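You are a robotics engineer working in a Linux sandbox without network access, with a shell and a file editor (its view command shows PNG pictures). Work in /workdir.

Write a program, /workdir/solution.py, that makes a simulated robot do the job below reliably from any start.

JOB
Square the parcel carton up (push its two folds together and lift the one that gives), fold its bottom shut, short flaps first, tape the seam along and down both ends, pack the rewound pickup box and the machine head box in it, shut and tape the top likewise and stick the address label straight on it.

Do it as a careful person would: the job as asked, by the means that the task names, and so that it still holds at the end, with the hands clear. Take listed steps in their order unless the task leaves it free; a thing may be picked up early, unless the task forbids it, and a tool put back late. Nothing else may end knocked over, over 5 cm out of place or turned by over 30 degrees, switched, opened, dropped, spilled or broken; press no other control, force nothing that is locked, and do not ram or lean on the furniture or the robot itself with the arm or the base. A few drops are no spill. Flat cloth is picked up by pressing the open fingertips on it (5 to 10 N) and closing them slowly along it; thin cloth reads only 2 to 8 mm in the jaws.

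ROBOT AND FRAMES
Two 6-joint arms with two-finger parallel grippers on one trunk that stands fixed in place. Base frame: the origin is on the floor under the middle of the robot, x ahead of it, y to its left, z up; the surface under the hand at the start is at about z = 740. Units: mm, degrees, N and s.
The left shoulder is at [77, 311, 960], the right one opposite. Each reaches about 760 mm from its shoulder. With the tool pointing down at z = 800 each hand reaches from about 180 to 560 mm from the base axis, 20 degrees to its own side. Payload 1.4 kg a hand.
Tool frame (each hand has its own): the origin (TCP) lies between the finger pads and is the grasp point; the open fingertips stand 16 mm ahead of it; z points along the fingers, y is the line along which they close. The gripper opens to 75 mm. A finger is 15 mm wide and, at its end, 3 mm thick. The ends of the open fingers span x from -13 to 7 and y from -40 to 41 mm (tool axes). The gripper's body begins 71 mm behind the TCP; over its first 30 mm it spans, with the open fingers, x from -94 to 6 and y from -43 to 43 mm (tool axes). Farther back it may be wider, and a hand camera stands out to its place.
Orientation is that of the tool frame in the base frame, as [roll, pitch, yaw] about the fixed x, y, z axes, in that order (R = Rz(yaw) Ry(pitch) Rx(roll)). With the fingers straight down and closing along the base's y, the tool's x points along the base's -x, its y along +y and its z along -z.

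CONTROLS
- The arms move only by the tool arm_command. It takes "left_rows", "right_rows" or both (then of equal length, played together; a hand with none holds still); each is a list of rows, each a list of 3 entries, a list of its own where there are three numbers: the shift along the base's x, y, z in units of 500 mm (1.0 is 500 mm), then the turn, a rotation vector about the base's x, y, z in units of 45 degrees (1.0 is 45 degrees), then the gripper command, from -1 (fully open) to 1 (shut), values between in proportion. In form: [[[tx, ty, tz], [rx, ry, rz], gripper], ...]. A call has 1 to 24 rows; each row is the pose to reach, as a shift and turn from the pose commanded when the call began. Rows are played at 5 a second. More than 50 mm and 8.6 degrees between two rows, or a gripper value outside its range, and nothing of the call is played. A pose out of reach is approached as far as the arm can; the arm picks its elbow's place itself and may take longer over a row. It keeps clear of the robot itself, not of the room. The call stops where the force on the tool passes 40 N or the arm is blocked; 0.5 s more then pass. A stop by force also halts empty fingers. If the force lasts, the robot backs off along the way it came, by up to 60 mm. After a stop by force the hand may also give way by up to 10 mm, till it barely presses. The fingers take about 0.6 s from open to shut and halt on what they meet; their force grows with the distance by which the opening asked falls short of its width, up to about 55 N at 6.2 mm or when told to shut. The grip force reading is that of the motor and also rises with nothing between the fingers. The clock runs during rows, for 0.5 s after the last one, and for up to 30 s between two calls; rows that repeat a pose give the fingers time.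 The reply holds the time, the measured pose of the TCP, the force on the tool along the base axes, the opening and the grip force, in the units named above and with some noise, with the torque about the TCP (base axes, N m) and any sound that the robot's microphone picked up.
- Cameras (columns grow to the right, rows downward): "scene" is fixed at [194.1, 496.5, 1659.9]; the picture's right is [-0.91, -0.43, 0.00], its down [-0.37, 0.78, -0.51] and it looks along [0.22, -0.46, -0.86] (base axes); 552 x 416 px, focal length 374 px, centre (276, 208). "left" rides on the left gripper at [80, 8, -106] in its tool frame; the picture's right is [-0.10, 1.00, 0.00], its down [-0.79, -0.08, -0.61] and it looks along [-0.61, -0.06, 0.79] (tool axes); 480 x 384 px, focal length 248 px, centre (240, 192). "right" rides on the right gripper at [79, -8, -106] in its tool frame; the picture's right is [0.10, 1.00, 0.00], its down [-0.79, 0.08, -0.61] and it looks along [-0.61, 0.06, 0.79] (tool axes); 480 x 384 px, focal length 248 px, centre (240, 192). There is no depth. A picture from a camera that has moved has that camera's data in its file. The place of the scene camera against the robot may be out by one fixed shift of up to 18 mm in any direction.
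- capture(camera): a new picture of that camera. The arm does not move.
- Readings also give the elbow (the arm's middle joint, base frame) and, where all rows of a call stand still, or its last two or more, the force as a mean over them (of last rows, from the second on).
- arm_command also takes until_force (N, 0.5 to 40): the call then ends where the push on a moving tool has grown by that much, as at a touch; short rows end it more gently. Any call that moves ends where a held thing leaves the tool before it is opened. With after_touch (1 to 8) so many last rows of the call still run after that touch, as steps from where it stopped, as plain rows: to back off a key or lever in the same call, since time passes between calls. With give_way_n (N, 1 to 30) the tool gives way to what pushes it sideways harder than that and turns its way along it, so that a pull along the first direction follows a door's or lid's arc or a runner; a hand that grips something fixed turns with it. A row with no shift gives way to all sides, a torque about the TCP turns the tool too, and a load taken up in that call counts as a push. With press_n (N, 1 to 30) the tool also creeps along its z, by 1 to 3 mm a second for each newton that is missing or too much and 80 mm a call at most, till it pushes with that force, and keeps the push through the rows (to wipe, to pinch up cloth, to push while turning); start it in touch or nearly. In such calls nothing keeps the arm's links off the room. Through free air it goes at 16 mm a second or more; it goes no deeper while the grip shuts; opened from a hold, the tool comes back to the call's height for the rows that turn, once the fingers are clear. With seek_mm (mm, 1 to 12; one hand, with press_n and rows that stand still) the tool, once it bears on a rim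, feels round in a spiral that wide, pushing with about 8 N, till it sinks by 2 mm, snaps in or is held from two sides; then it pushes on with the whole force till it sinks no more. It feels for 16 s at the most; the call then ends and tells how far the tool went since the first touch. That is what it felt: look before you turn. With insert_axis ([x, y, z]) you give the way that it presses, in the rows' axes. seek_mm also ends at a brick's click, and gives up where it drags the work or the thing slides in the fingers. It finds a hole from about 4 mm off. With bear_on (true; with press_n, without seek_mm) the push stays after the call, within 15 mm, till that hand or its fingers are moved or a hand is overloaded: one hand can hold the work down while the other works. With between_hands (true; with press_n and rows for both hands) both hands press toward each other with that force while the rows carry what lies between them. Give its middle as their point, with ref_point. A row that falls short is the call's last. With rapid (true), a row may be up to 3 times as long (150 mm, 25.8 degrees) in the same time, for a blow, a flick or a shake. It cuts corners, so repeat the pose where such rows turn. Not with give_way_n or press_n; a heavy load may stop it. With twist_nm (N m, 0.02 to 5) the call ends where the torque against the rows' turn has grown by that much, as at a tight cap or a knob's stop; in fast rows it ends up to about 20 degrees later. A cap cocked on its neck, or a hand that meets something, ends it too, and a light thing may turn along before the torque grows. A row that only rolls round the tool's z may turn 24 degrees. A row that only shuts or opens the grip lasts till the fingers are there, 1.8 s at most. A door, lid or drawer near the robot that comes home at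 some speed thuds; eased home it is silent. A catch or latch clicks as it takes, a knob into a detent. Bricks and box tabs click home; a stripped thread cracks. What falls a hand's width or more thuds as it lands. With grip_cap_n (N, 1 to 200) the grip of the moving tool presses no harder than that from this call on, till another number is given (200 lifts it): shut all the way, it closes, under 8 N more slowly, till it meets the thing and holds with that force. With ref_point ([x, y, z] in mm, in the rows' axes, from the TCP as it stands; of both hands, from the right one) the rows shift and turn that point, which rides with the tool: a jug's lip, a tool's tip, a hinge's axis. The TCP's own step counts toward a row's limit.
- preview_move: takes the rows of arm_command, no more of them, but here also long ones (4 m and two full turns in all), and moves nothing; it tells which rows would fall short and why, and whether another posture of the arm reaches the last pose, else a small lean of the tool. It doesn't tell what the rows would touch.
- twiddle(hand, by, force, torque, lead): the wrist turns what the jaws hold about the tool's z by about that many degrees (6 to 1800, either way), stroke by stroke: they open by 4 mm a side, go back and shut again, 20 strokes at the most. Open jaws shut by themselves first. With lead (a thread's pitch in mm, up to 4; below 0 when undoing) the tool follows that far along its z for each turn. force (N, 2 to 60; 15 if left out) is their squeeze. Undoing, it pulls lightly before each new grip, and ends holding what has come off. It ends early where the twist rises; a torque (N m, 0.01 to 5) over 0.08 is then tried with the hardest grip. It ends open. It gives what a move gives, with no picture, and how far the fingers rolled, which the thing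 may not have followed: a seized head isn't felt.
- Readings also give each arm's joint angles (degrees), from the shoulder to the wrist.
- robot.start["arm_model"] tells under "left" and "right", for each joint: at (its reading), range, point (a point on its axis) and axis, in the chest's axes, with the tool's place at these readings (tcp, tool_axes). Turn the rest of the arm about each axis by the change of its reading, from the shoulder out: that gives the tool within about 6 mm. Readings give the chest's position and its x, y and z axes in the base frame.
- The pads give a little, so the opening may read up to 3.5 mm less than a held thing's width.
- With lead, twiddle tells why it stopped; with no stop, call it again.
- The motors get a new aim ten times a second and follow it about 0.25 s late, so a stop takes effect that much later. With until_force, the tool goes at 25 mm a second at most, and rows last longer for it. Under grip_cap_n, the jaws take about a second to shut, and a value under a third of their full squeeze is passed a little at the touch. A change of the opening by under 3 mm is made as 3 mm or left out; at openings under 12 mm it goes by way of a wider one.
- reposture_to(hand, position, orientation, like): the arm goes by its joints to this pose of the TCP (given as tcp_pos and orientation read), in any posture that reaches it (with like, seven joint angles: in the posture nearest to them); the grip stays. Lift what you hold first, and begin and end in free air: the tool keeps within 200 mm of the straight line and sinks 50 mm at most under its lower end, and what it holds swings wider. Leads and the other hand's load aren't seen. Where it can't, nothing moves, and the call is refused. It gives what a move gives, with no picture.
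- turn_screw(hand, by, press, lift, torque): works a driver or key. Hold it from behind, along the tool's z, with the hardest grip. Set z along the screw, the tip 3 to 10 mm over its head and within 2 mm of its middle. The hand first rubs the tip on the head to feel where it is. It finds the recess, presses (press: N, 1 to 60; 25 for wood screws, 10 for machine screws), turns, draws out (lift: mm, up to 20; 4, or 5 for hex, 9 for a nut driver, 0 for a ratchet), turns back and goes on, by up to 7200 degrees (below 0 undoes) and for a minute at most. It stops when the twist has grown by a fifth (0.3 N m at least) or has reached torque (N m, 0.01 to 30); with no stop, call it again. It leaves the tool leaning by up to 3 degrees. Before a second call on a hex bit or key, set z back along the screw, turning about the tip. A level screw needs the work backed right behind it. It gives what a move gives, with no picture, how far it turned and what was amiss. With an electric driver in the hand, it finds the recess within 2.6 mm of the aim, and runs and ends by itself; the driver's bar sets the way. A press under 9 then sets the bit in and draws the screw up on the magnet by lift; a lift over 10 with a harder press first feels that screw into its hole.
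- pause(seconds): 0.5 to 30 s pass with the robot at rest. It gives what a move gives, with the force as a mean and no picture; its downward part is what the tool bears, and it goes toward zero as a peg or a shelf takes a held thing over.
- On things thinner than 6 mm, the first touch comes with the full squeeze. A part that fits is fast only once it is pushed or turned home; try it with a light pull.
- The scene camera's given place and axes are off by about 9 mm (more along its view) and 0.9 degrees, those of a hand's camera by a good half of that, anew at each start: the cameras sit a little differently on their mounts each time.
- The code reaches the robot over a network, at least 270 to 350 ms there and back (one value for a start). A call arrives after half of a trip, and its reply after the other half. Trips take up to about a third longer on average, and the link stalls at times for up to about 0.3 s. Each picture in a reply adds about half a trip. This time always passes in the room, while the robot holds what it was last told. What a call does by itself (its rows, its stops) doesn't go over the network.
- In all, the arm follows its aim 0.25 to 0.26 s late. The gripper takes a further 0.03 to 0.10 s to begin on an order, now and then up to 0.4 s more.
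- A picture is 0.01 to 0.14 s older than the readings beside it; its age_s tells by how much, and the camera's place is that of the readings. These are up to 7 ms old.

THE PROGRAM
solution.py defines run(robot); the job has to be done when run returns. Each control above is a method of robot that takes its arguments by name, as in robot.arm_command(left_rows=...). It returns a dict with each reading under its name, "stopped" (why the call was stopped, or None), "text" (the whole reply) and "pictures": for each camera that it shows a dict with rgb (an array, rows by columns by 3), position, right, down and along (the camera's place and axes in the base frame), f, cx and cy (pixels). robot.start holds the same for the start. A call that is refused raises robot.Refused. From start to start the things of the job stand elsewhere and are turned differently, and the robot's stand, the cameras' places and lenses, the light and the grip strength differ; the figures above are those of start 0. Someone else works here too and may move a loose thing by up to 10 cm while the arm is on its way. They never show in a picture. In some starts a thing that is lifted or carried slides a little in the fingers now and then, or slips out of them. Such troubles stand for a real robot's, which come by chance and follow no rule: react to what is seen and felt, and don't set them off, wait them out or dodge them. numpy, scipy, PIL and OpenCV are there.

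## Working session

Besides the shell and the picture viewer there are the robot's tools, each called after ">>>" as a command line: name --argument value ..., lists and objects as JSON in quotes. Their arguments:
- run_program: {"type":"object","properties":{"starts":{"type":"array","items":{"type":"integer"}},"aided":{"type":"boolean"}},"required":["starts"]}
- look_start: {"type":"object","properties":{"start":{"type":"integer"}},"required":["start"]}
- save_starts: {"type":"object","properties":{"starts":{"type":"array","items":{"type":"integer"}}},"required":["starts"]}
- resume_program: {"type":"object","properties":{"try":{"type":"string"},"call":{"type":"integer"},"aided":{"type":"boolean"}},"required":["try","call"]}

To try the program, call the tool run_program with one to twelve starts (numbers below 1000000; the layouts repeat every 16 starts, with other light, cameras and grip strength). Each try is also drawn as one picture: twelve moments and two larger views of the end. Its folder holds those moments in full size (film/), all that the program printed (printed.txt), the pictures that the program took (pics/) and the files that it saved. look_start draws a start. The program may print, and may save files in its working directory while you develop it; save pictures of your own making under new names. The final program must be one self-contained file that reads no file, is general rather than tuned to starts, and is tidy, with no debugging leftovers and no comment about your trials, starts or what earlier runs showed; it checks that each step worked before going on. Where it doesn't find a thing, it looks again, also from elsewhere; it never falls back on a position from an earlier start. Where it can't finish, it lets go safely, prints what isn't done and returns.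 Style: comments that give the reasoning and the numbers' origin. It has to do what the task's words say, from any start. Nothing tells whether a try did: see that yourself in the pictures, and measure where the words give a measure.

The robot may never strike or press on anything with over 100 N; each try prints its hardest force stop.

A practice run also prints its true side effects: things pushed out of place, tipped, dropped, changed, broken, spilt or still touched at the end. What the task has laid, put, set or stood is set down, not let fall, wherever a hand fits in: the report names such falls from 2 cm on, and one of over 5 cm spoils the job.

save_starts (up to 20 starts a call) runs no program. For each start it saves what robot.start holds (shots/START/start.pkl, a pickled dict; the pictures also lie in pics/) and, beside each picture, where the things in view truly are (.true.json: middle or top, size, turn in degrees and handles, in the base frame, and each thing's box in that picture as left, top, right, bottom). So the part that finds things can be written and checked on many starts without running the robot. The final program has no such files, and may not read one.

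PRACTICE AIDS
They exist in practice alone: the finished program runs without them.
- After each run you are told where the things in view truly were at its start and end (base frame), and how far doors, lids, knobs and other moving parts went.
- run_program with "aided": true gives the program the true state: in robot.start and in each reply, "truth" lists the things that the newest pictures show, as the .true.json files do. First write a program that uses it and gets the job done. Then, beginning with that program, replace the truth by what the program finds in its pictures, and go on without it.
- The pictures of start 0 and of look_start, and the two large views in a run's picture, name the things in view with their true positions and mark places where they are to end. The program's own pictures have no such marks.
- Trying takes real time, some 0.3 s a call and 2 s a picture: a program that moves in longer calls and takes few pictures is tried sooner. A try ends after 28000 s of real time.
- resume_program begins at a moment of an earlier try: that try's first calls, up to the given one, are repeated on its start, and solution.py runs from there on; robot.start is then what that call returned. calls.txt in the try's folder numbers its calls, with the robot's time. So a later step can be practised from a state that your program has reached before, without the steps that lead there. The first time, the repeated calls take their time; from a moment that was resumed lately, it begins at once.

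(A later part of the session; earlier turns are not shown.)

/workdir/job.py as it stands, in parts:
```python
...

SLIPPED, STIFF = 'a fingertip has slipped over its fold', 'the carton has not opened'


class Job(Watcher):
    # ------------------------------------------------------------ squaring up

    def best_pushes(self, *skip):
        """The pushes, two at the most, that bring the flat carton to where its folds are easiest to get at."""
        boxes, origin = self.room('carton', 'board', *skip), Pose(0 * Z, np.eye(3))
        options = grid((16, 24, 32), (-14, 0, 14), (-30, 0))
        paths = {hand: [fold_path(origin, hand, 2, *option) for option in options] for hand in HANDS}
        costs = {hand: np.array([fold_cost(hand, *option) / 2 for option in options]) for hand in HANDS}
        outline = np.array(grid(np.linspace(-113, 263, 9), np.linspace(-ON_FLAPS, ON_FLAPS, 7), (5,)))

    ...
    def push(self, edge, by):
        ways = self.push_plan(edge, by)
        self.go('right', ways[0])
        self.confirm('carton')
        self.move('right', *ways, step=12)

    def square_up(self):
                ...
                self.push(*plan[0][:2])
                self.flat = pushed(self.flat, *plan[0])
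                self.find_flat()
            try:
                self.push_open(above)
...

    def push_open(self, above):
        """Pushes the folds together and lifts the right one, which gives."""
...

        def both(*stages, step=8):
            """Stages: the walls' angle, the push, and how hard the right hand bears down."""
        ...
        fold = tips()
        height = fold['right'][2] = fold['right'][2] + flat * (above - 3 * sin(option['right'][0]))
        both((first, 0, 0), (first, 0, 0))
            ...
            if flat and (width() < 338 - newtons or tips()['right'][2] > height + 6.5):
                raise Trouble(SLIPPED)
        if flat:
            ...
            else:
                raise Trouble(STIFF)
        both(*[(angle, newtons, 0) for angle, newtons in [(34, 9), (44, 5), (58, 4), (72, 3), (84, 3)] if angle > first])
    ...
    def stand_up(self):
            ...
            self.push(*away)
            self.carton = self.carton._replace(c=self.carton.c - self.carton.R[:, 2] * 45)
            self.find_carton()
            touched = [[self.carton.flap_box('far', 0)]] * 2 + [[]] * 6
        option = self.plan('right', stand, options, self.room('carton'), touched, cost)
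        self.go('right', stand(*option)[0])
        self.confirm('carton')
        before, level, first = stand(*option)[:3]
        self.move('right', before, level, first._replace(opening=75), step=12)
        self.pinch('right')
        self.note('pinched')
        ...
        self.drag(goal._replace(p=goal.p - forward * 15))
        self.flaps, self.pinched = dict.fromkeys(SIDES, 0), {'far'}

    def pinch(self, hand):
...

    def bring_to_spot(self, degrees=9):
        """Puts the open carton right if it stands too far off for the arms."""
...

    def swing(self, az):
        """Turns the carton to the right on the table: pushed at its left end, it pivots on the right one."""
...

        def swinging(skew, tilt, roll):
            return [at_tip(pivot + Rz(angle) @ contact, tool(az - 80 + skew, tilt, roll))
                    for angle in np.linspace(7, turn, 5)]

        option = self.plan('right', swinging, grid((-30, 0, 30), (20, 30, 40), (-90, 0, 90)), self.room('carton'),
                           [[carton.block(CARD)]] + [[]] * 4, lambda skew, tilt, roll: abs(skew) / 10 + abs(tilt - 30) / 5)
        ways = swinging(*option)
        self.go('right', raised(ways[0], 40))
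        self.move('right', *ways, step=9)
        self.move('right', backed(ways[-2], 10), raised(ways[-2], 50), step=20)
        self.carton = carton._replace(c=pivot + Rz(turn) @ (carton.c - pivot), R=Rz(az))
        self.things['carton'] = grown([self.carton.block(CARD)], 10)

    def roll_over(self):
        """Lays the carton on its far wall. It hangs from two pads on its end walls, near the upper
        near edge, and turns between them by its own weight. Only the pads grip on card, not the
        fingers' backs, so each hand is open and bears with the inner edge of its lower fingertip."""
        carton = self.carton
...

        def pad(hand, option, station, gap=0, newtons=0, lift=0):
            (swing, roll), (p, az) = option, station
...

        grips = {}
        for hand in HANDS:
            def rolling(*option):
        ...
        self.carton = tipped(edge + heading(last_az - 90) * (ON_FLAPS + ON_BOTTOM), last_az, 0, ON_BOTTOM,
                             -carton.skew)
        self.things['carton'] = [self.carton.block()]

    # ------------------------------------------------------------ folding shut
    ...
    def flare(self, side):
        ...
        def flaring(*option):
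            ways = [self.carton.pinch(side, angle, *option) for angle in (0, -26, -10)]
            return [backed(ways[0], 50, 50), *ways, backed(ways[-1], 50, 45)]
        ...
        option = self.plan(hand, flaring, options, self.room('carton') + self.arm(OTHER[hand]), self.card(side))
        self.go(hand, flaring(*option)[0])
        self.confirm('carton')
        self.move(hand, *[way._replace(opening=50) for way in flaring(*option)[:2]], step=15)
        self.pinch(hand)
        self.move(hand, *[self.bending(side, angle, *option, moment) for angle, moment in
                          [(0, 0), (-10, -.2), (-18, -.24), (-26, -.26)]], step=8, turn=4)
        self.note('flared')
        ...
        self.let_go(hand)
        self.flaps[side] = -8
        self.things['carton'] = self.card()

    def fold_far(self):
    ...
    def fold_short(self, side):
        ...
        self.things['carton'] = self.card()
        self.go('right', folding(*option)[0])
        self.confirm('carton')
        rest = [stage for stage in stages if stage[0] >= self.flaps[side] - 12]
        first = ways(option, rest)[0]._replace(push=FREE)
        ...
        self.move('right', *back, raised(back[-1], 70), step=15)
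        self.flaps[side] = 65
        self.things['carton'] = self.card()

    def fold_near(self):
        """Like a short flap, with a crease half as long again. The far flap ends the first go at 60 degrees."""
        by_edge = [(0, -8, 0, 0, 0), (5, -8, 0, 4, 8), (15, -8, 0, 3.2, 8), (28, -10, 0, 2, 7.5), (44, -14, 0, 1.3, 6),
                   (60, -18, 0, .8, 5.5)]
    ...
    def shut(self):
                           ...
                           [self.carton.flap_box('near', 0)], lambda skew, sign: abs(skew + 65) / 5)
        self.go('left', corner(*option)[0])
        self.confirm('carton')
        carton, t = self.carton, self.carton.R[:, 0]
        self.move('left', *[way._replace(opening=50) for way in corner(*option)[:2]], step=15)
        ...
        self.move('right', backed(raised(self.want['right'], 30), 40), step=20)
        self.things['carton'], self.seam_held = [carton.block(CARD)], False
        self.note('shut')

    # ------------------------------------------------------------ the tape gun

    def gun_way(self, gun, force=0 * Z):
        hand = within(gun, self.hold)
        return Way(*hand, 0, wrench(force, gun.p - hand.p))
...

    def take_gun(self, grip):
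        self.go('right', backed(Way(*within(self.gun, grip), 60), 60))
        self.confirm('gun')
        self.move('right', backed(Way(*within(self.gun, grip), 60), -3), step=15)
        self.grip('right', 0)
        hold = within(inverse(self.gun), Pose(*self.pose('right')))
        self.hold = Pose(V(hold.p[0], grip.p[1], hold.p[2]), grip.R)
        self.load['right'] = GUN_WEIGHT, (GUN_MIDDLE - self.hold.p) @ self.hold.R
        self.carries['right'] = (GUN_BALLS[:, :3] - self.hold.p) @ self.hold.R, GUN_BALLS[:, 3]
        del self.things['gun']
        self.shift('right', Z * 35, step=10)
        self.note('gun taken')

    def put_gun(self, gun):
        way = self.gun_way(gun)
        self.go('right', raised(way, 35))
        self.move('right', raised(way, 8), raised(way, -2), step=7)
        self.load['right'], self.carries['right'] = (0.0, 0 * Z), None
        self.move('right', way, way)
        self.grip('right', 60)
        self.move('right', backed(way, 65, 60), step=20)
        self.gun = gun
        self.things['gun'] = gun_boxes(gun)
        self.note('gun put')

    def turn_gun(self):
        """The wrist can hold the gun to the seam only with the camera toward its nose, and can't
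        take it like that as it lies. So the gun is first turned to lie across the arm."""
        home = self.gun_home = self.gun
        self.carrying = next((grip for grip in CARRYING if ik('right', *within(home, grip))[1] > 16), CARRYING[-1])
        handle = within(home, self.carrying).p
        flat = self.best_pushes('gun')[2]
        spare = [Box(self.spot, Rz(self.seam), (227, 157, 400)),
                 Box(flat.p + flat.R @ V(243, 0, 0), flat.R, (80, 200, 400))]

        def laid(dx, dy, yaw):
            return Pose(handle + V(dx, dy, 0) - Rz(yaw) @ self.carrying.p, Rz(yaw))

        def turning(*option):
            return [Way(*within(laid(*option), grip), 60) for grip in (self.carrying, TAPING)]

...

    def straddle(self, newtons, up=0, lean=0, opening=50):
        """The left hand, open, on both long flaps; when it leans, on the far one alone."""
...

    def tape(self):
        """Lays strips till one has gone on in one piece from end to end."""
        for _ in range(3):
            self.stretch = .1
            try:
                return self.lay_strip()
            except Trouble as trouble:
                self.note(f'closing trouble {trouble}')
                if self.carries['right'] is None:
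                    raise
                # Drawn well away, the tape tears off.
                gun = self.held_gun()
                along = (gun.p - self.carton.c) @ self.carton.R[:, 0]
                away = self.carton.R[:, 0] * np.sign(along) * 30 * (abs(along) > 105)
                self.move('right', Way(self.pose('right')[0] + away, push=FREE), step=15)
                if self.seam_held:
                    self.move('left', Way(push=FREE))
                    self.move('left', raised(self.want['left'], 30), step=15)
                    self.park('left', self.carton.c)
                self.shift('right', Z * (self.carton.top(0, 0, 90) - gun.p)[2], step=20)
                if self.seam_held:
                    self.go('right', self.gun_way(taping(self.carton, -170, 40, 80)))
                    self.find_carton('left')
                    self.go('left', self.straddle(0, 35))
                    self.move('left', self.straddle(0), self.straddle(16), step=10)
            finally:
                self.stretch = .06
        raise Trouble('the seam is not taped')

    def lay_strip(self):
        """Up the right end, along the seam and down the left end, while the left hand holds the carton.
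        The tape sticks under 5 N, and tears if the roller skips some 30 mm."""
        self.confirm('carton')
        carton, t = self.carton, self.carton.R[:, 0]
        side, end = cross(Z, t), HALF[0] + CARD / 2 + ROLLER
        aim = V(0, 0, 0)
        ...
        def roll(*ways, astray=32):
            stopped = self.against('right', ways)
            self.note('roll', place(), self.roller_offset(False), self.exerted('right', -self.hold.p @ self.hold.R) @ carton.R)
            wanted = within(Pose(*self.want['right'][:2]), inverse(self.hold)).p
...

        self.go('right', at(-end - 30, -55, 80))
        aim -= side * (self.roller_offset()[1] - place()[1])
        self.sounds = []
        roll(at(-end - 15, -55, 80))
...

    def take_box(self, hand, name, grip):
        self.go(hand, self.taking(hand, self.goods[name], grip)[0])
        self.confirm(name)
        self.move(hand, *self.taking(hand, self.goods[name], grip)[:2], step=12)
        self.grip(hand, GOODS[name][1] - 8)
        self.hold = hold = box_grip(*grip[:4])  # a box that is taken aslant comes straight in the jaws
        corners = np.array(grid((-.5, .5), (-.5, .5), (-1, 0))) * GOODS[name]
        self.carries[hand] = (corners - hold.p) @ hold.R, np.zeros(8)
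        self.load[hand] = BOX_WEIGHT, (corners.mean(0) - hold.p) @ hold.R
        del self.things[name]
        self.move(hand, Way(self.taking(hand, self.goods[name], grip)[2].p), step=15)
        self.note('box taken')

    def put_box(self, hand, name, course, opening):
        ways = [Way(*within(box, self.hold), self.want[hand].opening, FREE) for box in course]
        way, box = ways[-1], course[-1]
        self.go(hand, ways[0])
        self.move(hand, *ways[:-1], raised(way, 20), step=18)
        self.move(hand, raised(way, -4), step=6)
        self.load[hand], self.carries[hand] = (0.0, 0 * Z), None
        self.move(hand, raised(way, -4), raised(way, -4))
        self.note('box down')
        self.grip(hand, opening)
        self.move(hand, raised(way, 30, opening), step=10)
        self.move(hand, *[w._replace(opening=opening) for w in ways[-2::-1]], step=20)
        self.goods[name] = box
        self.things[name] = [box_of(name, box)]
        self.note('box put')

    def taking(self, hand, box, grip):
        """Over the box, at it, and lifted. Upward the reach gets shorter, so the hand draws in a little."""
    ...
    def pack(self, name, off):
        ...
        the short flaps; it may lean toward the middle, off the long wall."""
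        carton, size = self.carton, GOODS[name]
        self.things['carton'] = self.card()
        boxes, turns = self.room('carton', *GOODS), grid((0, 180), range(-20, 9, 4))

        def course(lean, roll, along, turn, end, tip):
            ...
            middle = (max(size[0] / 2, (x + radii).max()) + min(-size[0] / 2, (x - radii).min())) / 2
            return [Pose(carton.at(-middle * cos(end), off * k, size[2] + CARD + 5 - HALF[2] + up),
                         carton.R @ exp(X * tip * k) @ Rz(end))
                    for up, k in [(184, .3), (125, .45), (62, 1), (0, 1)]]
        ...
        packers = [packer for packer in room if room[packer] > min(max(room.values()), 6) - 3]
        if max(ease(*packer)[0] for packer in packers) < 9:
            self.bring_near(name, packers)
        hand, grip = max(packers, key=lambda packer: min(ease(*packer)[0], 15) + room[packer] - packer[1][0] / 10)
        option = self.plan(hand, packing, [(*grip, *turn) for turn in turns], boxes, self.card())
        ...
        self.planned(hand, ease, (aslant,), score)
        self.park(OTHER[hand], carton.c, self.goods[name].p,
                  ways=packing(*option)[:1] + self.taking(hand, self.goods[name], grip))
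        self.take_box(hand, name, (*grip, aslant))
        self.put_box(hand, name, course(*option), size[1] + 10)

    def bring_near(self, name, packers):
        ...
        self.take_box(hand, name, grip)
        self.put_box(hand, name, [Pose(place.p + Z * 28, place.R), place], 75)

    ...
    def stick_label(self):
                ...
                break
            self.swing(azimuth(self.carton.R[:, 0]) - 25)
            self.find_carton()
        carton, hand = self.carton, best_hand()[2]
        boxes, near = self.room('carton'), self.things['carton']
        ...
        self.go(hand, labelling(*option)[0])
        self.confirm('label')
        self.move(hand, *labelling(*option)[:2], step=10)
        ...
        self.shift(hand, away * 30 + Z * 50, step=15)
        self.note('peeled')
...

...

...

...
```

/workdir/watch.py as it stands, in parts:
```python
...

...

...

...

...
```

```bash
cd /workdir && python - <<'E'
def sub(f,a,b,n=1):
    s=open(f).read(); assert s.count(a)>=1,(f,a); assert n==0 or s.count(a)==n,(f,a,s.count(a)); open(f,'w').write(s.replace(a,b))
def cut(f,a,b,new):
    s=open(f).read(); assert s.count(a)==1,(f,a,s.count(a)); i=s.index(a); j=s.index(b,i) if b else len(s); open(f,'w').write(s[:i]+new+s[j:])
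f='watch.py'
sub(f,'''        if self.carton is None:
            self.lay_flat(x, y, az + 180, angle if angle > 15 else 2)
        else:
            self.carton = posed(carton, x, y, az, angle)
            self.flaps = dict(zip(SIDES, flaps if self.carton.R[2, 2] > .5 else (0, 0, 0, 0)))
''','''        standing = carton.R[2, 2] > .5
        self.carton, self.flaps = posed(carton, x, y, az, angle), dict(zip(SIDES, np.multiply(flaps, standing)))
        if angle < 77 and carton.foot == ON_FLAPS and not standing:
            self.lay_flat(x, y, az + 180, angle if angle > 15 else 2)
''')
sub(f,'''        self.things['carton'] = tube(self.flat, angle)
''','''        self.carton, self.things['carton'] = None, tube(self.flat, angle)
''')
cut(f,'    def confirm(self','    def find(self','''    def look_at(self, name, *hands):
        """Looks at a thing from where the hands are. Returns how far it is from where it was thought to be."""
        views = [self.view(camera) for camera in ('scene', *hands)]
        found, off, accept = self.locate(name, views, 30)
        if off > 12 or found.outline < .55 or not sure(found, seen=0):
            found, off, accept = max((found, off, accept), self.locate(name, views, 130), key=lambda seen: merit(seen[0]))
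        if sure(found, seen=0):
            accept()
            self.learn(found.views)
            return off
        if found.inside < .4:
            self.lost.add(name)
            raise Trouble(f'the {name} is not seen')
        return 0

    def confirm(self, name, *hands):
        """Someone may move a thing while the arm is on its way, so it is looked at just before it is touched."""
        if self.look_at(name, *hands) > 25:
            self.allow_for_carton()
            raise Moved(f'the {name} has been moved')

''')
sub(f,"self.packed, self.taped = [], 0","self.packed, self.taped, self.lost = [], 0, set()")
sub(f,'''    def find(self, name, middle, hands=HANDS, reach=130):
        """Finds a thing anew with these hands out of the way; where the scene camera won't do, with theirs."""
''','''    def whereabouts(self, name):
        if name == 'carton':
            return Pose(*self.postures()[0][0][:2])
        return self.gun if name == 'gun' else self.label if name == 'feeder' else self.goods[name]

    def find(self, name, hands=HANDS, reach=130):
        """Finds a thing anew with these hands out of the way; where the scene camera won't do, with theirs."""
        middle = within(self.whereabouts(name), Pose(-X * 130 * (name == 'gun'), np.eye(3))).p
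''')
sub(f,'''                accept()
                return self.learn(found.views)
''','''                accept()
                self.allow_for_carton()
                self.lost.discard(name)
                return self.learn(found.views)
''')
cut(f,'    def find_carton(self','    def allow_for_carton','')
sub(f,'''        if name == 'carton':
            fits = []
''','''        pose, toppled = self.whereabouts(name), 0
        if name == 'carton':
            fits = []
''')
sub(f,'''            before, accept = self.postures()[0][0], functools.partial(self.put_carton, carton, *found.values)
            pose = Pose(before.c, before.R)
            toppled = 100 * (carton is not fits[0][1])
        else:
            pose = self.gun if name == 'gun' else self.label if name == 'feeder' else self.goods[name]
            (model, turns, z), toppled = LOOKS[name], 0
''','''            accept, toppled = functools.partial(self.put_carton, carton, *found.values), 100 * (carton is not fits[0][1])
        else:
            model, turns, z = LOOKS[name]
''')
sub(f,"    def allow_for_carton(self):\n        if self.carton is not None:\n","    def allow_for_carton(self):\n        if self.carton:\n")

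f='job.py'
sub(f,'''class Job(Watcher):
''','''class Job(Watcher):
    def __init__(self, robot):
        super().__init__(robot)
        self.held, self.hold = dict.fromkeys(HANDS), None  # what each hand carries; the hand's pose on it
        self.holding = False  # the left hand keeps the long flaps shut
        self.gun_home = self.label_on = None
        self.pinched, self.tries = set(), Counter()
        self.above = 10  # the right fingertip has to meet the flat carton's upper layer, which is 3.5 mm thick

''')
cut(f,"        ways = self.push_plan(edge, by)\n","    def push_open",'''        ways, before = self.push_plan(edge, by), self.whereabouts('carton').p
        self.go('right', ways[0])
        self.confirm('carton', 'right')
        self.move('right', *[way._replace(p=way.p + self.whereabouts('carton').p - before) for way in ways], step=12)

    def square_up(self):
        for _ in range(3 * (self.angle < 12)):
            plan = self.best_pushes()[1]
            if not plan:
                break
            self.push(*plan[0][:2])
            self.lay_flat(*(pushed(self.flat, *plan[0]).p + self.flat.R[:, 0] * 75)[:2], 0, 2)
            self.find('carton')
        self.push_open()
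        self.find('carton')

''')
sub(f,'''            self.lay_flat(*(pushed(self.flat, *plan[0]).p + self.flat.R[:, 0] * 75)[:2], 0, 2)
''','''            self.flat = pushed(self.flat, *plan[0])
            self.things['carton'] = tube(self.flat, self.angle)
''')
cut(f,"    def push_open","        def both(*stages, step=8):",'''    def push_open(self):
        """Pushes the folds together and lifts the right one, which gives."""
        option = {}
        for hand in HANDS:
            def pushing(*option):
                return fold_path(self.flat, hand, self.angle, *option)

            option[hand] = self.plan(hand, pushing, grid(range(12, 41, 4), range(-18, 19, 6), (-30, -15, 0, 15)),
                                     self.room('carton', 'board'), self.things['board'], functools.partial(fold_cost, hand))
            self.go(hand, raised(pushing(*option[hand])[0], 45))
        self.confirm('carton', *HANDS)
        if self.carton:
            return
        right, first = self.flat.R[:, 0], self.angle
        inward = {'left': right, 'right': -right}
        fold = {h: fold_path(self.flat, h, first, *option[h])[0].p - fold_way(self.flat, h, option[h], 0 * Z, first).p for h in HANDS}

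''')
sub(f,"flat * (above - 3","flat * (self.above - 3")
sub(f,"                raise Trouble(SLIPPED)","                self.above -= 1.2\n                raise Trouble('a fingertip has slipped over its fold')")
sub(f,"                raise Trouble(STIFF)","                self.above += 1.4\n                raise Trouble('the carton has not opened')")
sub(f,"SLIPPED, STIFF = 'a fingertip has slipped over its fold', 'the carton has not opened'\n\n\n","")
s=open(f).read()
s=s.replace("            self.find_carton()\n            touched = [[","            self.find('carton')\n            touched = [[")
open(f,'w').write(s)
sub(f,'''        self.go('right', stand(*option)[0])
        self.confirm('carton')
''','''        self.go('right', stand(*option)[0])
        self.confirm('carton', 'right')
        if not self.carton:
            return
''')
sub(f,'''        self.flaps, self.pinched = dict.fromkeys(SIDES, 0), {'far'}
''','''        self.pinched = {'far'}
        self.find('carton')
''')
cut(f,"    def bring_to_spot","    def swing",'''    def off_spot(self, mm, degrees):
        """Whether the carton stands too far off for the arms. Two drags in a row will do."""
        turn = azimuth(self.carton.R[:, 0]) - azimuth(BASE['left'] - self.carton.c) - 1
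        return ((np.linalg.norm(self.carton.c - self.on_spot().c) > mm or abs(turn) > degrees)
                and self.done[-2:] != ['bring_to_spot'] * 2)

    def bring_to_spot(self):
        def dragging(side, skew, sign):
            ways = [carton.pinch(side, self.flaps[side], 0, skew, sign) for carton in (self.carton, self.on_spot())]
            return [raised(ways[0], 45, 60), *ways, raised(ways[1], 45, 60)]

        option = self.plan('right', dragging, grid(('near', 'far'), range(-45, 46, 15), (1, -1)), self.room('carton'),
                           cost=lambda side, skew, sign: abs(skew) / 15 + max(self.flaps[side] - 15, 0))
        self.go('right', dragging(*option)[0])
        self.confirm('carton', 'right')
        self.move('right', *[way._replace(opening=60) for way in dragging(*option)[:2]], step=15)
        self.pinch('right')
        self.pinched.add(option[0])
        self.drag(dragging(*option)[2])
        self.find('carton')

''')
cut(f,"        carton = self.carton\n        turn, pivot","    def roll_over",'''        def swinging(skew, tilt, roll):
            pivot, contact = self.carton.top(-105, 0), self.carton.top(92, HALF[1] + CARD / 2 + 3, -22)
            return [at_tip(pivot + Rz(angle) @ (contact - pivot), tool(az - 80 + skew, tilt, roll))
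                    for angle in np.linspace(7, az - azimuth(self.carton.R[:, 0]), 5)]

        option = self.plan('right', swinging, grid((-30, 0, 30), (20, 30, 40), (-90, 0, 90)), self.room('carton'),
                           [[self.carton.block(CARD)]] + [[]] * 4, lambda skew, tilt, roll: abs(skew) / 10 + abs(tilt - 30) / 5)
        self.go('right', raised(swinging(*option)[0], 40))
        self.confirm('carton', 'right')
        ways, carton = swinging(*option), self.carton
        self.move('right', raised(ways[0], 40), *ways, step=9)
        self.move('right', backed(ways[-2], 10), raised(ways[-2], 50), step=20)
        self.carton = carton._replace(c=carton.at(-105, 0, 0) + heading(az) * 105, R=Rz(az))
        self.things['carton'] = grown([self.carton.block(CARD)], 10)
        self.find('carton')

''')
cut(f,"        carton = self.carton\n        az, pivot = azimuth","        def pad(",'''        pivot, last_az = V(0, HALF[1] + CARD / 2 - 22, ON_BOTTOM - 1 - 36), 102
        edge, arm = self.spot - heading(last_az - 90) * 70, pivot + V(0, HALF[1] + CARD / 2, ON_FLAPS)

        def course():
            start, az, high = self.carton.at(*pivot), azimuth(self.carton.R[:, 0]), TABLE + np.linalg.norm(arm) + 18
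            landing = [edge + Rz(last_az) @ exp(X * angle) @ arm for angle in (52, 62, 72, 81, 90)]
            return [(start, az), (start + Z * 25, az), (V(*start[:2], high) + heading(az - 90) * 30, az),
                    (V(*landing[0][:2], high), last_az), *[(p, last_az) for p in landing[1:]]]

''')
sub(f,"        grips = {}\n","        grips, stations = {}, course()\n")
sub(f,'''        self.confirm('carton')

        def both(*stages, step=10):''','''        self.confirm('carton', *HANDS)
        stations = course()

        def both(*stages, step=10):''')
sub(f,'''                             -carton.skew)
        self.things['carton'] = [self.carton.block()]
''','''                             -self.carton.skew)
        self.flaps = dict.fromkeys(SIDES, 0)
        self.allow_for_carton()
        self.find('carton')
''')
sub(f,"for angle in (0, -26, -10)]","for angle in (self.flaps[side], -26, -10)]")
sub(f,'''        self.go(hand, flaring(*option)[0])
        self.confirm('carton')
''','''        self.go(hand, flaring(*option)[0])
        self.confirm('carton', hand)
''')
sub(f,"[(0, 0), (-10, -.2), (-18, -.24), (-26, -.26)]]","[(self.flaps[side], 0), (-10, -.2), (-18, -.24), (-26, -.26)]]")
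sub(f,'''        self.flaps[side] = -8
        self.things['carton'] = self.card()
''','''        self.flaps[side], self.things['carton'] = -8, self.card()
        self.pinched.discard(side)
        self.find('carton')
''')
sub(f,'''        self.go('right', folding(*option)[0])
        self.confirm('carton')
''','''        self.go('right', folding(*option)[0])
        self.confirm('carton', 'right')
''')
sub(f,'''        self.flaps[side] = 65
        self.things['carton'] = self.card()
''','''        self.flaps[side] = 65
        self.things['carton'] = self.card()
        self.find('carton')
        if self.flaps[side] < 50:
            self.pinched = {other for other in ('near', 'far') if self.flaps[other] > -3}
''')
sub(f,'''        self.go('left', corner(*option)[0])
        self.confirm('carton')
''','''        self.go('left', corner(*option)[0])
        self.confirm('carton', 'left')
''')
sub(f,'''        self.things['carton'], self.seam_held = [carton.block(CARD)], False
        self.note('shut')
''','''        self.note('shut')
        if self.error('left')[0][2] > 9:
            raise Trouble('the long flaps are not down')
        self.flaps = dict.fromkeys(SIDES, 90)
        self.things['carton'], self.holding, self.seam_held = [carton.block(CARD)], True, False
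''')
cut(f,"    def take_gun","    def straddle",'''    def take_gun(self, grip):
        self.go('right', backed(Way(*within(self.gun, grip), 60), 60))
        self.confirm('gun', 'right')
        way = Way(*within(self.gun, grip), 60)
        self.move('right', backed(way, 60), backed(way, -3), step=15)
        self.grip('right', 0)
        hold = within(inverse(self.gun), Pose(*self.pose('right')))
        self.hold = Pose(V(hold.p[0], grip.p[1], hold.p[2]), grip.R)
        self.gun_home = self.gun_home or self.gun
        self.carry('right', 'gun', 22, GUN_BALLS, GUN_WEIGHT, GUN_MIDDLE)
        self.shift('right', Z * 35, step=10)
        self.note('gun taken')

    def carry(self, hand, name, width, balls, newtons, middle):
        """Checks the grip, and from now on allows for the thing's size and weight."""
        if not -6 < self.opening(hand) - width < 5:
            self.lost.add(name)
            raise Trouble(f'the {hand} hand has missed the {name}')
        self.held[hand], self.load[hand] = name, (newtons, (middle - self.hold.p) @ self.hold.R)
        self.carries[hand] = (balls[:, :3] - self.hold.p) @ self.hold.R, balls[:, 3]
        self.things.pop(name, None)
        self.landmarks.pop(name, None)

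    def unload(self, hand, pose):
        """Takes note that what the hand has carried now lies here."""
        name = self.held[hand]
        self.held[hand], self.load[hand], self.carries[hand] = None, (0.0, 0 * Z), None
        self.put(name, *pose.p[:2], azimuth(pose.R[:, 0]), pose.p[2])
        del self.landmarks[name]

    def put_gun(self, gun):
        way = self.gun_way(gun)
        self.go('right', raised(way, 35))
        self.move('right', raised(way, 8), raised(way, -2), step=7)
        self.unload('right', gun)
        self.move('right', way, way)
        self.grip('right', 60)
        self.move('right', backed(way, 65, 60), step=20)
        self.look_at('gun', 'right')
        self.note('gun put')

    def rate_gun(self, grip, *places):
        ways = [Way(*within(gun, grip), 60) for gun in places]
        return self.rate('right', [ways + [backed(way, 60) for way in ways]], self.room('gun'))[0]

    def move_gun(self, goal):
        self.take_gun(max([*CARRYING, TAPING], key=lambda grip: min(self.rate_gun(grip, self.gun, goal), 15)))
        self.put_gun(goal)

    def turn_gun(self):
        """The wrist can hold the gun to the seam only with the camera toward its nose, and can't
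        take it like that as it lies. So the gun is first turned to lie across the arm."""
        carrying = next((grip for grip in CARRYING if ik('right', *within(self.gun, grip))[1] > 16), CARRYING[-1])
        handle, flat = within(self.gun, carrying).p, self.best_pushes('gun')[2]
        spare = [Box(self.spot, Rz(self.seam), (227, 157, 400)),
                 Box(flat.p + flat.R @ V(243, 0, 0), flat.R, (80, 200, 400))]

        def laid(dx, dy, yaw):
            return Pose(handle + V(dx, dy, 0) - Rz(yaw) @ carrying.p, Rz(yaw))

        def turning(*option):
            return [Way(*within(laid(*option), grip), 60) for grip in (carrying, TAPING)]

        def cost(dx, dy, yaw):
            gun = laid(dx, dy, yaw)
            balls = gun.p + GUN_BALLS[:, :3] @ gun.R.T
            return (np.hypot(dx, dy) / 40 + max(20 - clearance(balls, GUN_BALLS[:, 3], self.room('gun'), 0), 0) * 2
                    + max(80 - clearance(balls, GUN_BALLS[:, 3], spare, 0), 0)
                    + max(self.edge + 15 - balls[0, 0], 0))

        options = grid(range(-100, 61, 20), range(-220, 61, 20), range(-20, 91, 10))
        self.gun_rest = laid(*self.plan('right', turning, options, self.room('gun'), cost=cost))
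        self.take_gun(carrying)
        self.put_gun(self.gun_rest)

''')
cut(f,"    def tape(self)","    def lay_strip",'''    def tape(self):
        """Takes the gun, lays a strip and puts the gun down. A strip that breaks off is laid anew."""
        if not self.held['right']:
            self.take_gun(TAPING)
        if self.seam_held:
            self.go('right', self.gun_way(taping(self.carton, -170, 40, 80)))
            self.find('carton', ['left'])
            self.go('left', self.straddle(0, 35))
            self.move('left', self.straddle(0), self.straddle(16), step=10)
        self.stretch = .1
        try:
            self.lay_strip()
        except Trouble:
            self.leave_seam()
            raise
        self.stretch, self.holding = .06, False
        self.taped += 1
        self.put_gun(self.gun_rest)
        self.find('carton')

    def leave_seam(self):
        """Drawn well away, the tape tears off."""
        gun = self.held_gun()
        along = (gun.p - self.carton.c) @ self.carton.R[:, 0]
        if self.opening('right') > 10:
            away = self.carton.R[:, 0] * np.sign(along) * 30 * (abs(along) > 105)
            self.move('right', Way(self.pose('right')[0] + away, push=FREE), step=15)
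        if self.seam_held:
            self.move('left', Way(push=FREE))
            self.move('left', raised(self.want['left'], 30), step=15)
            self.park('left', self.carton.c)
        if self.opening('right') > 10:
            self.shift('right', Z * max((self.carton.top(0, 0, 90) - gun.p)[2], 0), step=20)

''')
sub(f,'''        self.confirm('carton')
        carton, t = self.carton, self.carton.R[:, 0]
        side, end''','''        self.look_at('carton', 'left')
        carton, t = self.carton, self.carton.R[:, 0]
        side, end''')
sub(f,"place(), self.roller_offset(False), self.exerted","place(), self.exerted")
sub(f,'''        self.go('right', at(-end - 30, -55, 80))
        aim -= side * (self.roller_offset()[1] - place()[1])
''','''        def align():
            aside = self.tape_aside(self.held_gun())
            if aside is not None:
                aim[:] -= side * ((aside + aim) @ side)

        self.go('right', at(-end - 30, -55, 80))
        align()
''')
sub(f,"        aim -= side * (self.roller_offset()[1] - place()[1])\n","        align()\n")
cut(f,"    def take_box","    def taking",'''    def take_box(self, hand, name, grip):
        self.go(hand, self.taking(hand, self.goods[name], grip)[0])
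        self.confirm(name, hand)
        self.move(hand, *self.taking(hand, self.goods[name], grip)[:2], step=12)
        self.grip(hand, GOODS[name][1] - 8)
        self.hold = box_grip(*grip[:4])  # a box that is taken aslant comes straight in the jaws
        corners = np.array(grid((-.5, .5), (-.5, .5), (-1, 0), (0,))) * (*GOODS[name], 0)
        self.carry(hand, name, GOODS[name][1], corners, BOX_WEIGHT, corners.mean(0)[:3])
        self.move(hand, Way(self.taking(hand, self.goods[name], grip)[2].p), step=15)
        self.note('box taken')

    def put_box(self, hand, course, opening=75):
        ways = [Way(*within(box, self.hold), self.want[hand].opening, FREE) for box in course]
        way = ways[-1]
        self.go(hand, ways[0])
        self.move(hand, *ways[:-1], raised(way, 20), step=18)
        self.move(hand, raised(way, -4), step=6)
        self.note('box down')
        if self.error(hand)[0][2] > 18:
            self.move(hand, *ways[-2::-1], step=15)
            raise Trouble(f'the {self.held[hand]} does not go down')
        self.unload(hand, course[-1])
        self.move(hand, raised(way, -4), raised(way, -4))
        self.grip(hand, opening)
        self.move(hand, raised(way, 30, opening), step=10)
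        self.move(hand, *[w._replace(opening=opening) for w in ways[-2::-1]], step=20)
        self.note('box put')

''')
sub(f,'''        carton, size = self.carton, GOODS[name]
        self.things['carton'] = self.card()
''','''        size, self.things['carton'] = GOODS[name], self.card()
''')
sub(f,'''            return [Pose(carton.at(-middle * cos(end), off * k, size[2] + CARD + 5 - HALF[2] + up),
                         carton.R @''','''            return [Pose(self.carton.at(-middle * cos(end), off * k, size[2] + CARD + 5 - HALF[2] + up),
                         self.carton.R @''')
sub(f,'''        if max(ease(*packer)[0] for packer in packers) < 9:
            self.bring_near(name, packers)
''','''        if max(ease(*packer)[0] for packer in packers) < (0 if self.done[-1] == 'pack' and name in self.fetched else 9):
            self.fetched.add(name)
            return self.bring_near(name, packers)
''')
sub(f,"self.pinched, self.tries = set(), Counter()","self.pinched, self.fetched, self.done = set(), set(), []")
sub(f,"self.park(OTHER[hand], carton.c, self.goods[name].p,","self.park(OTHER[hand], self.carton.c, self.goods[name].p,")
sub(f,'''        self.put_box(hand, name, course(*option), size[1] + 10)
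''','''        self.go(hand, packing(*option)[0]._replace(opening=None))
        self.look_at('carton', hand)
        self.put_box(hand, course(*option), size[1] + 10)
        self.packed.append(name)
        del self.things[name]
        self.find('carton')
''')
sub(f,"self.put_box(hand, name, [Pose(place.p + Z * 28, place.R), place], 75)","self.put_box(hand, [Pose(place.p + Z * 28, place.R), place])\n        self.look_at(name, hand)")
sub(f,'''            self.swing(azimuth(self.carton.R[:, 0]) - 25)
            self.find_carton()
''','''            self.swing(azimuth(self.carton.R[:, 0]) - 25)
''')
sub(f,"self.confirm('label')","self.confirm('feeder', hand)")
sub(f,'''        self.note('peeled')
''','''        self.landmarks.pop('feeder')
        self.note('peeled')
''')
sub(f,'''        self.note('labelled')
''','''        self.note('labelled')
        self.label_on = goal
        self.find('carton')
''')
cut(f,"    def steps(self)",None,'''    def next_step(self):
        """What is to be done follows from what has been seen, so a step that hasn't worked comes up again."""
        carton, flaps = self.carton, self.flaps
        if self.gun_home is None:
            return self.turn_gun,
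        if self.holding:
            ready = self.held['right'] or self.rate_gun(TAPING, self.gun) > 2
            return (self.tape,) if ready else (self.move_gun, self.gun_rest)
        if self.taped == 2:
            off = self.gun_home.p - self.gun.p + (self.gun_home.R - self.gun.R) @ GUN_MIDDLE
            if np.linalg.norm(off) > 25 or self.gun.R[:, 0] @ self.gun_home.R[:, 0] < cos(15):
                return self.move_gun, self.gun_home
            return None if self.label_on else (self.stick_label,)
        if carton is None:
            return self.square_up,
        if carton.R[2, 2] < .5:
            return self.stand_up,
        if self.taped and carton.foot == ON_FLAPS:
            return (self.swing, 98) if azimuth(carton.R[:, 0]) > 108 and self.done[-2:] != ['swing'] * 2 else (self.roll_over,)
        unfolded = [side for side in ('left', 'right') if flaps[side] < 50]
        if self.off_spot(*[(28, 4.5), (45, 14), (28, 9)][len(unfolded)]):
            return self.bring_to_spot,
        for name, off in zip(GOODS, (-30, 23) * self.taped):
            if name not in self.packed:
                return self.pack, name, off
        for side, most in ('far', 30), ('near', 14):
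            if unfolded and side in self.pinched or flaps[side] > (7 if unfolded else most):
                return self.flare, side
        return (self.fold_short, unfolded[0]) if unfolded else (self.shut,)

    def let_go_safely(self):
        """Takes all force off, and sets down what a hand carries. A hand that keeps the flaps shut stays."""
        self.stretch = .06
        for hand in HANDS[self.holding:]:
            name = self.held[hand]
            if name and self.opening(hand) < (10 if name == 'gun' else GOODS[name][1] - 6.5):
                fallen = within(Pose(*self.pose(hand)), inverse(self.hold))
                self.unload(hand, Pose(V(*fallen.p[:2], self.whereabouts(name).p[2]), fallen.R))
                self.lost.add(name)
            if not self.held[hand]:
                self.load[hand], self.carries[hand] = (0.0, 0 * Z), None
            self.move(hand, Way(*self.pose(hand), push=FREE))
            if not self.held[hand] and self.opening(hand) > .9:
                self.grip(hand, min(self.opening(hand) + 30, 75))
        for hand in HANDS[self.holding:]:
            self.move(hand, backed(raised(self.want[hand], 25), 25 * (not self.held[hand])), step=15)
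        for hand, name in self.held.items():
            if name in GOODS:
                self.put_box(hand, [Pose(self.goods[name].p + Z * 28, self.goods[name].R), self.goods[name]])
            elif name and not self.holding:
                self.put_gun(self.gun_home if self.taped == 2 and self.rate_gun(self.hold, self.gun_home) > 5 else self.gun_rest)

    def regroup(self):
        self.let_go_safely()
        for name in sorted(self.lost - {'carton'}):
            self.find(name, HANDS[self.holding:], 220)
        if not self.holding:
            self.find('carton')

    def work(self):
        tries, step = Counter(), self.next_step()
        while step:
            key = step[0].__name__, self.taped, *[arg for arg in step[1:] if isinstance(arg, str)]
            tries[key] += 1
            if tries[key] > (8 if key[0] in ('square_up', 'bring_to_spot') else 5):
                raise Trouble(f'{key[0]} does not succeed')
            self.begin(step)
            try:
                step[0](*step[1:])
                self.done.append(key[0])
                step = self.next_step()
            except Moved as trouble:
                print(trouble)
                step = self.next_step()
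            except Trouble as trouble:
                print(trouble)
                self.troubled(trouble)
                step = self.next_step() if key[0] == 'regroup' and tries[key] > 4 else (self.regroup,)
''')
sub(f,"for name, off in zip(GOODS, (-30, 23) * self.taped):","for name, off in zip(reversed(GOODS), (-30, 23) * self.taped):")
sub(f,"step = self.next_step() if key[0] == 'regroup' and tries[key] > 4 else (self.regroup,)","step = self.regroup,")
sub(f,"if tries[key] > (8 if key[0] in ('square_up', 'bring_to_spot') else 5):","if tries[key] > {'square_up': 8, 'bring_to_spot': 8, 'regroup': 14}.get(key[0], 5):")
E
grep -n "find_carton\|find_flat\|roller_offset\|confirm('carton')\|^HANDS\|self.carrying" job.py core.py watch.py; grep -h -B3 -A6 "left the tool" runs/089_*/log.txt | cut -c1-230 | head -40
```

```text
core.py:22:HANDS = ('left', 'right')
== turn gun call 5 t7 real 8
   plan right turning (-100, -140, 30) 34
#15 t23 gun taken l:e[0 -1 -1]F[0 -0 1]o75 r:e[1 -1 -2]F[-0 0 1]o22 |  in[478 -128 818] y-108 t0
  #16 ! stopped in row 8 (right hand): the held thing left the tool; the commanded pose is now the measured one heard: thud stopped in row 8 (right hand): the held thing left the tool; the commanded pose is now the measured one
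main
    try: step(); break
         ~~~~^^
  File "/workdir/job.py", line 923, in turn_gun
    self.put_gun(self.gun_rest)
    ~~~~~~~~~~~~^^^^^^^^^^^^^^^
--
           ~~~~~~~~~^^^^^^^^^^^^^^^^^^^^^^^^^^^^^^^^^^^^^^^^^^^^^^^^^^^^^^^^^^^^^^^^^^^^^^^^^^
  File "/workdir/job.py", line 251, in play
    raise Trouble(stopped)
job.Trouble: stopped in row 8 (right hand): the held thing left the tool; the commanded pose is now the measured one

--
#242 t437 gun taken r:e[1 -1 -1]F[-1 -0 0]o22 | bB=90 fB=89 lB=90 lW=90 rB=90 in[358 -131 911] y-53 t90
== tape1 call 242 t437 real 710
   confirm carton moved [7 -2 0]
  #246 ! stopped in row 5 (right hand): the held thing left the tool; the commanded pose is now the measured one stopped in row 5 (right hand): the held thing left the tool; the commanded pose is now the measured one
#247 t445 closing trouble stopped in row 5 (right hand): the held thing left the tool; the commanded pose is now the measured one r:e[-0 -0 -0]F[-0 -1 -5]o0 | bB=76 fB=65 lB=89 lW=89 rB=89 in[359 -133 911] y-53 t90
#260 t468 roll [-163 -34 -8] [-417 88 -233] [0 -0 -5] | bB=82 fB=74 lB=89 lW=89 rB=89 in[359 -133 911] y-53 t90
#260 t468 closing trouble the roller has left the seam | bB=82 fB=74 lB=89 lW=89 rB=89 in[359 -133 911] y-53 t90
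#271 t484 roll [-161 -32 -10] [-416 88 -233] [0 -0 -5] | bB=82 fB=74 lB=89 lW=89 rB=89 in[359 -133 911] y-53 t90
#271 t484 closing trouble the roller has left the seam | bB=82 fB=74 lB=89 lW=89 rB=89 in[359 -133 911] y-53 t90
Traceback (most recent call last):
  File "/workdir/aided.py", line 140, in main
--
#221 t416 gun taken r:e[-1 2 -1]F[-0 -0 0]o22 | bB=90 fB=90 fT=3 lB=90 lW=91 rB=90 in[368 -137 911] y-54 t90
== tape1 call 221 t416 real 649
   confirm carton moved [10 -8 0]
  #226 ! stopped in row 1 (right hand): the held thing left the tool; the commanded pose is now the measured one heard: thud stopped in row 1 (right hand): the held thing left the tool; the commanded pose is now the measured one
#227 t429 closing trouble stopped in row 1 (right hand): the held thing left the tool; the commanded pose is now the measured one r:e[0 0 0]F[-0 0 -4]o0 | bB=68 fB=75 lB=89 lW=91 rB=89 in[372 -144 911] y-54 t90
   confirm carton moved [4 -7 0]
#238 t443 roll [-162 -29 -16] [-430 26 -234] [0 -0 -4] | bB=77 fB=81 lB=89 lW=91 rB=89 in[371 -142 912] y-54 t90
#238 t443 closing trouble the roller has left the seam | bB=77 fB=81 lB=89 lW=91 rB=89 in[371 -142 912] y-54 t90
#249 t458 roll [-162 -30 -15] [-430 26 -233] [0 -0 -4] | bB=77 fB=81 lB=89 lW=91 rB=89 in[371 -142 912] y-54 t90
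#249 t458 closing trouble the roller has left the seam | bB=77 fB=81 lB=89 lW=91 rB=89 in[371 -142 912] y-54 t90
Traceback (most recent call last):
```

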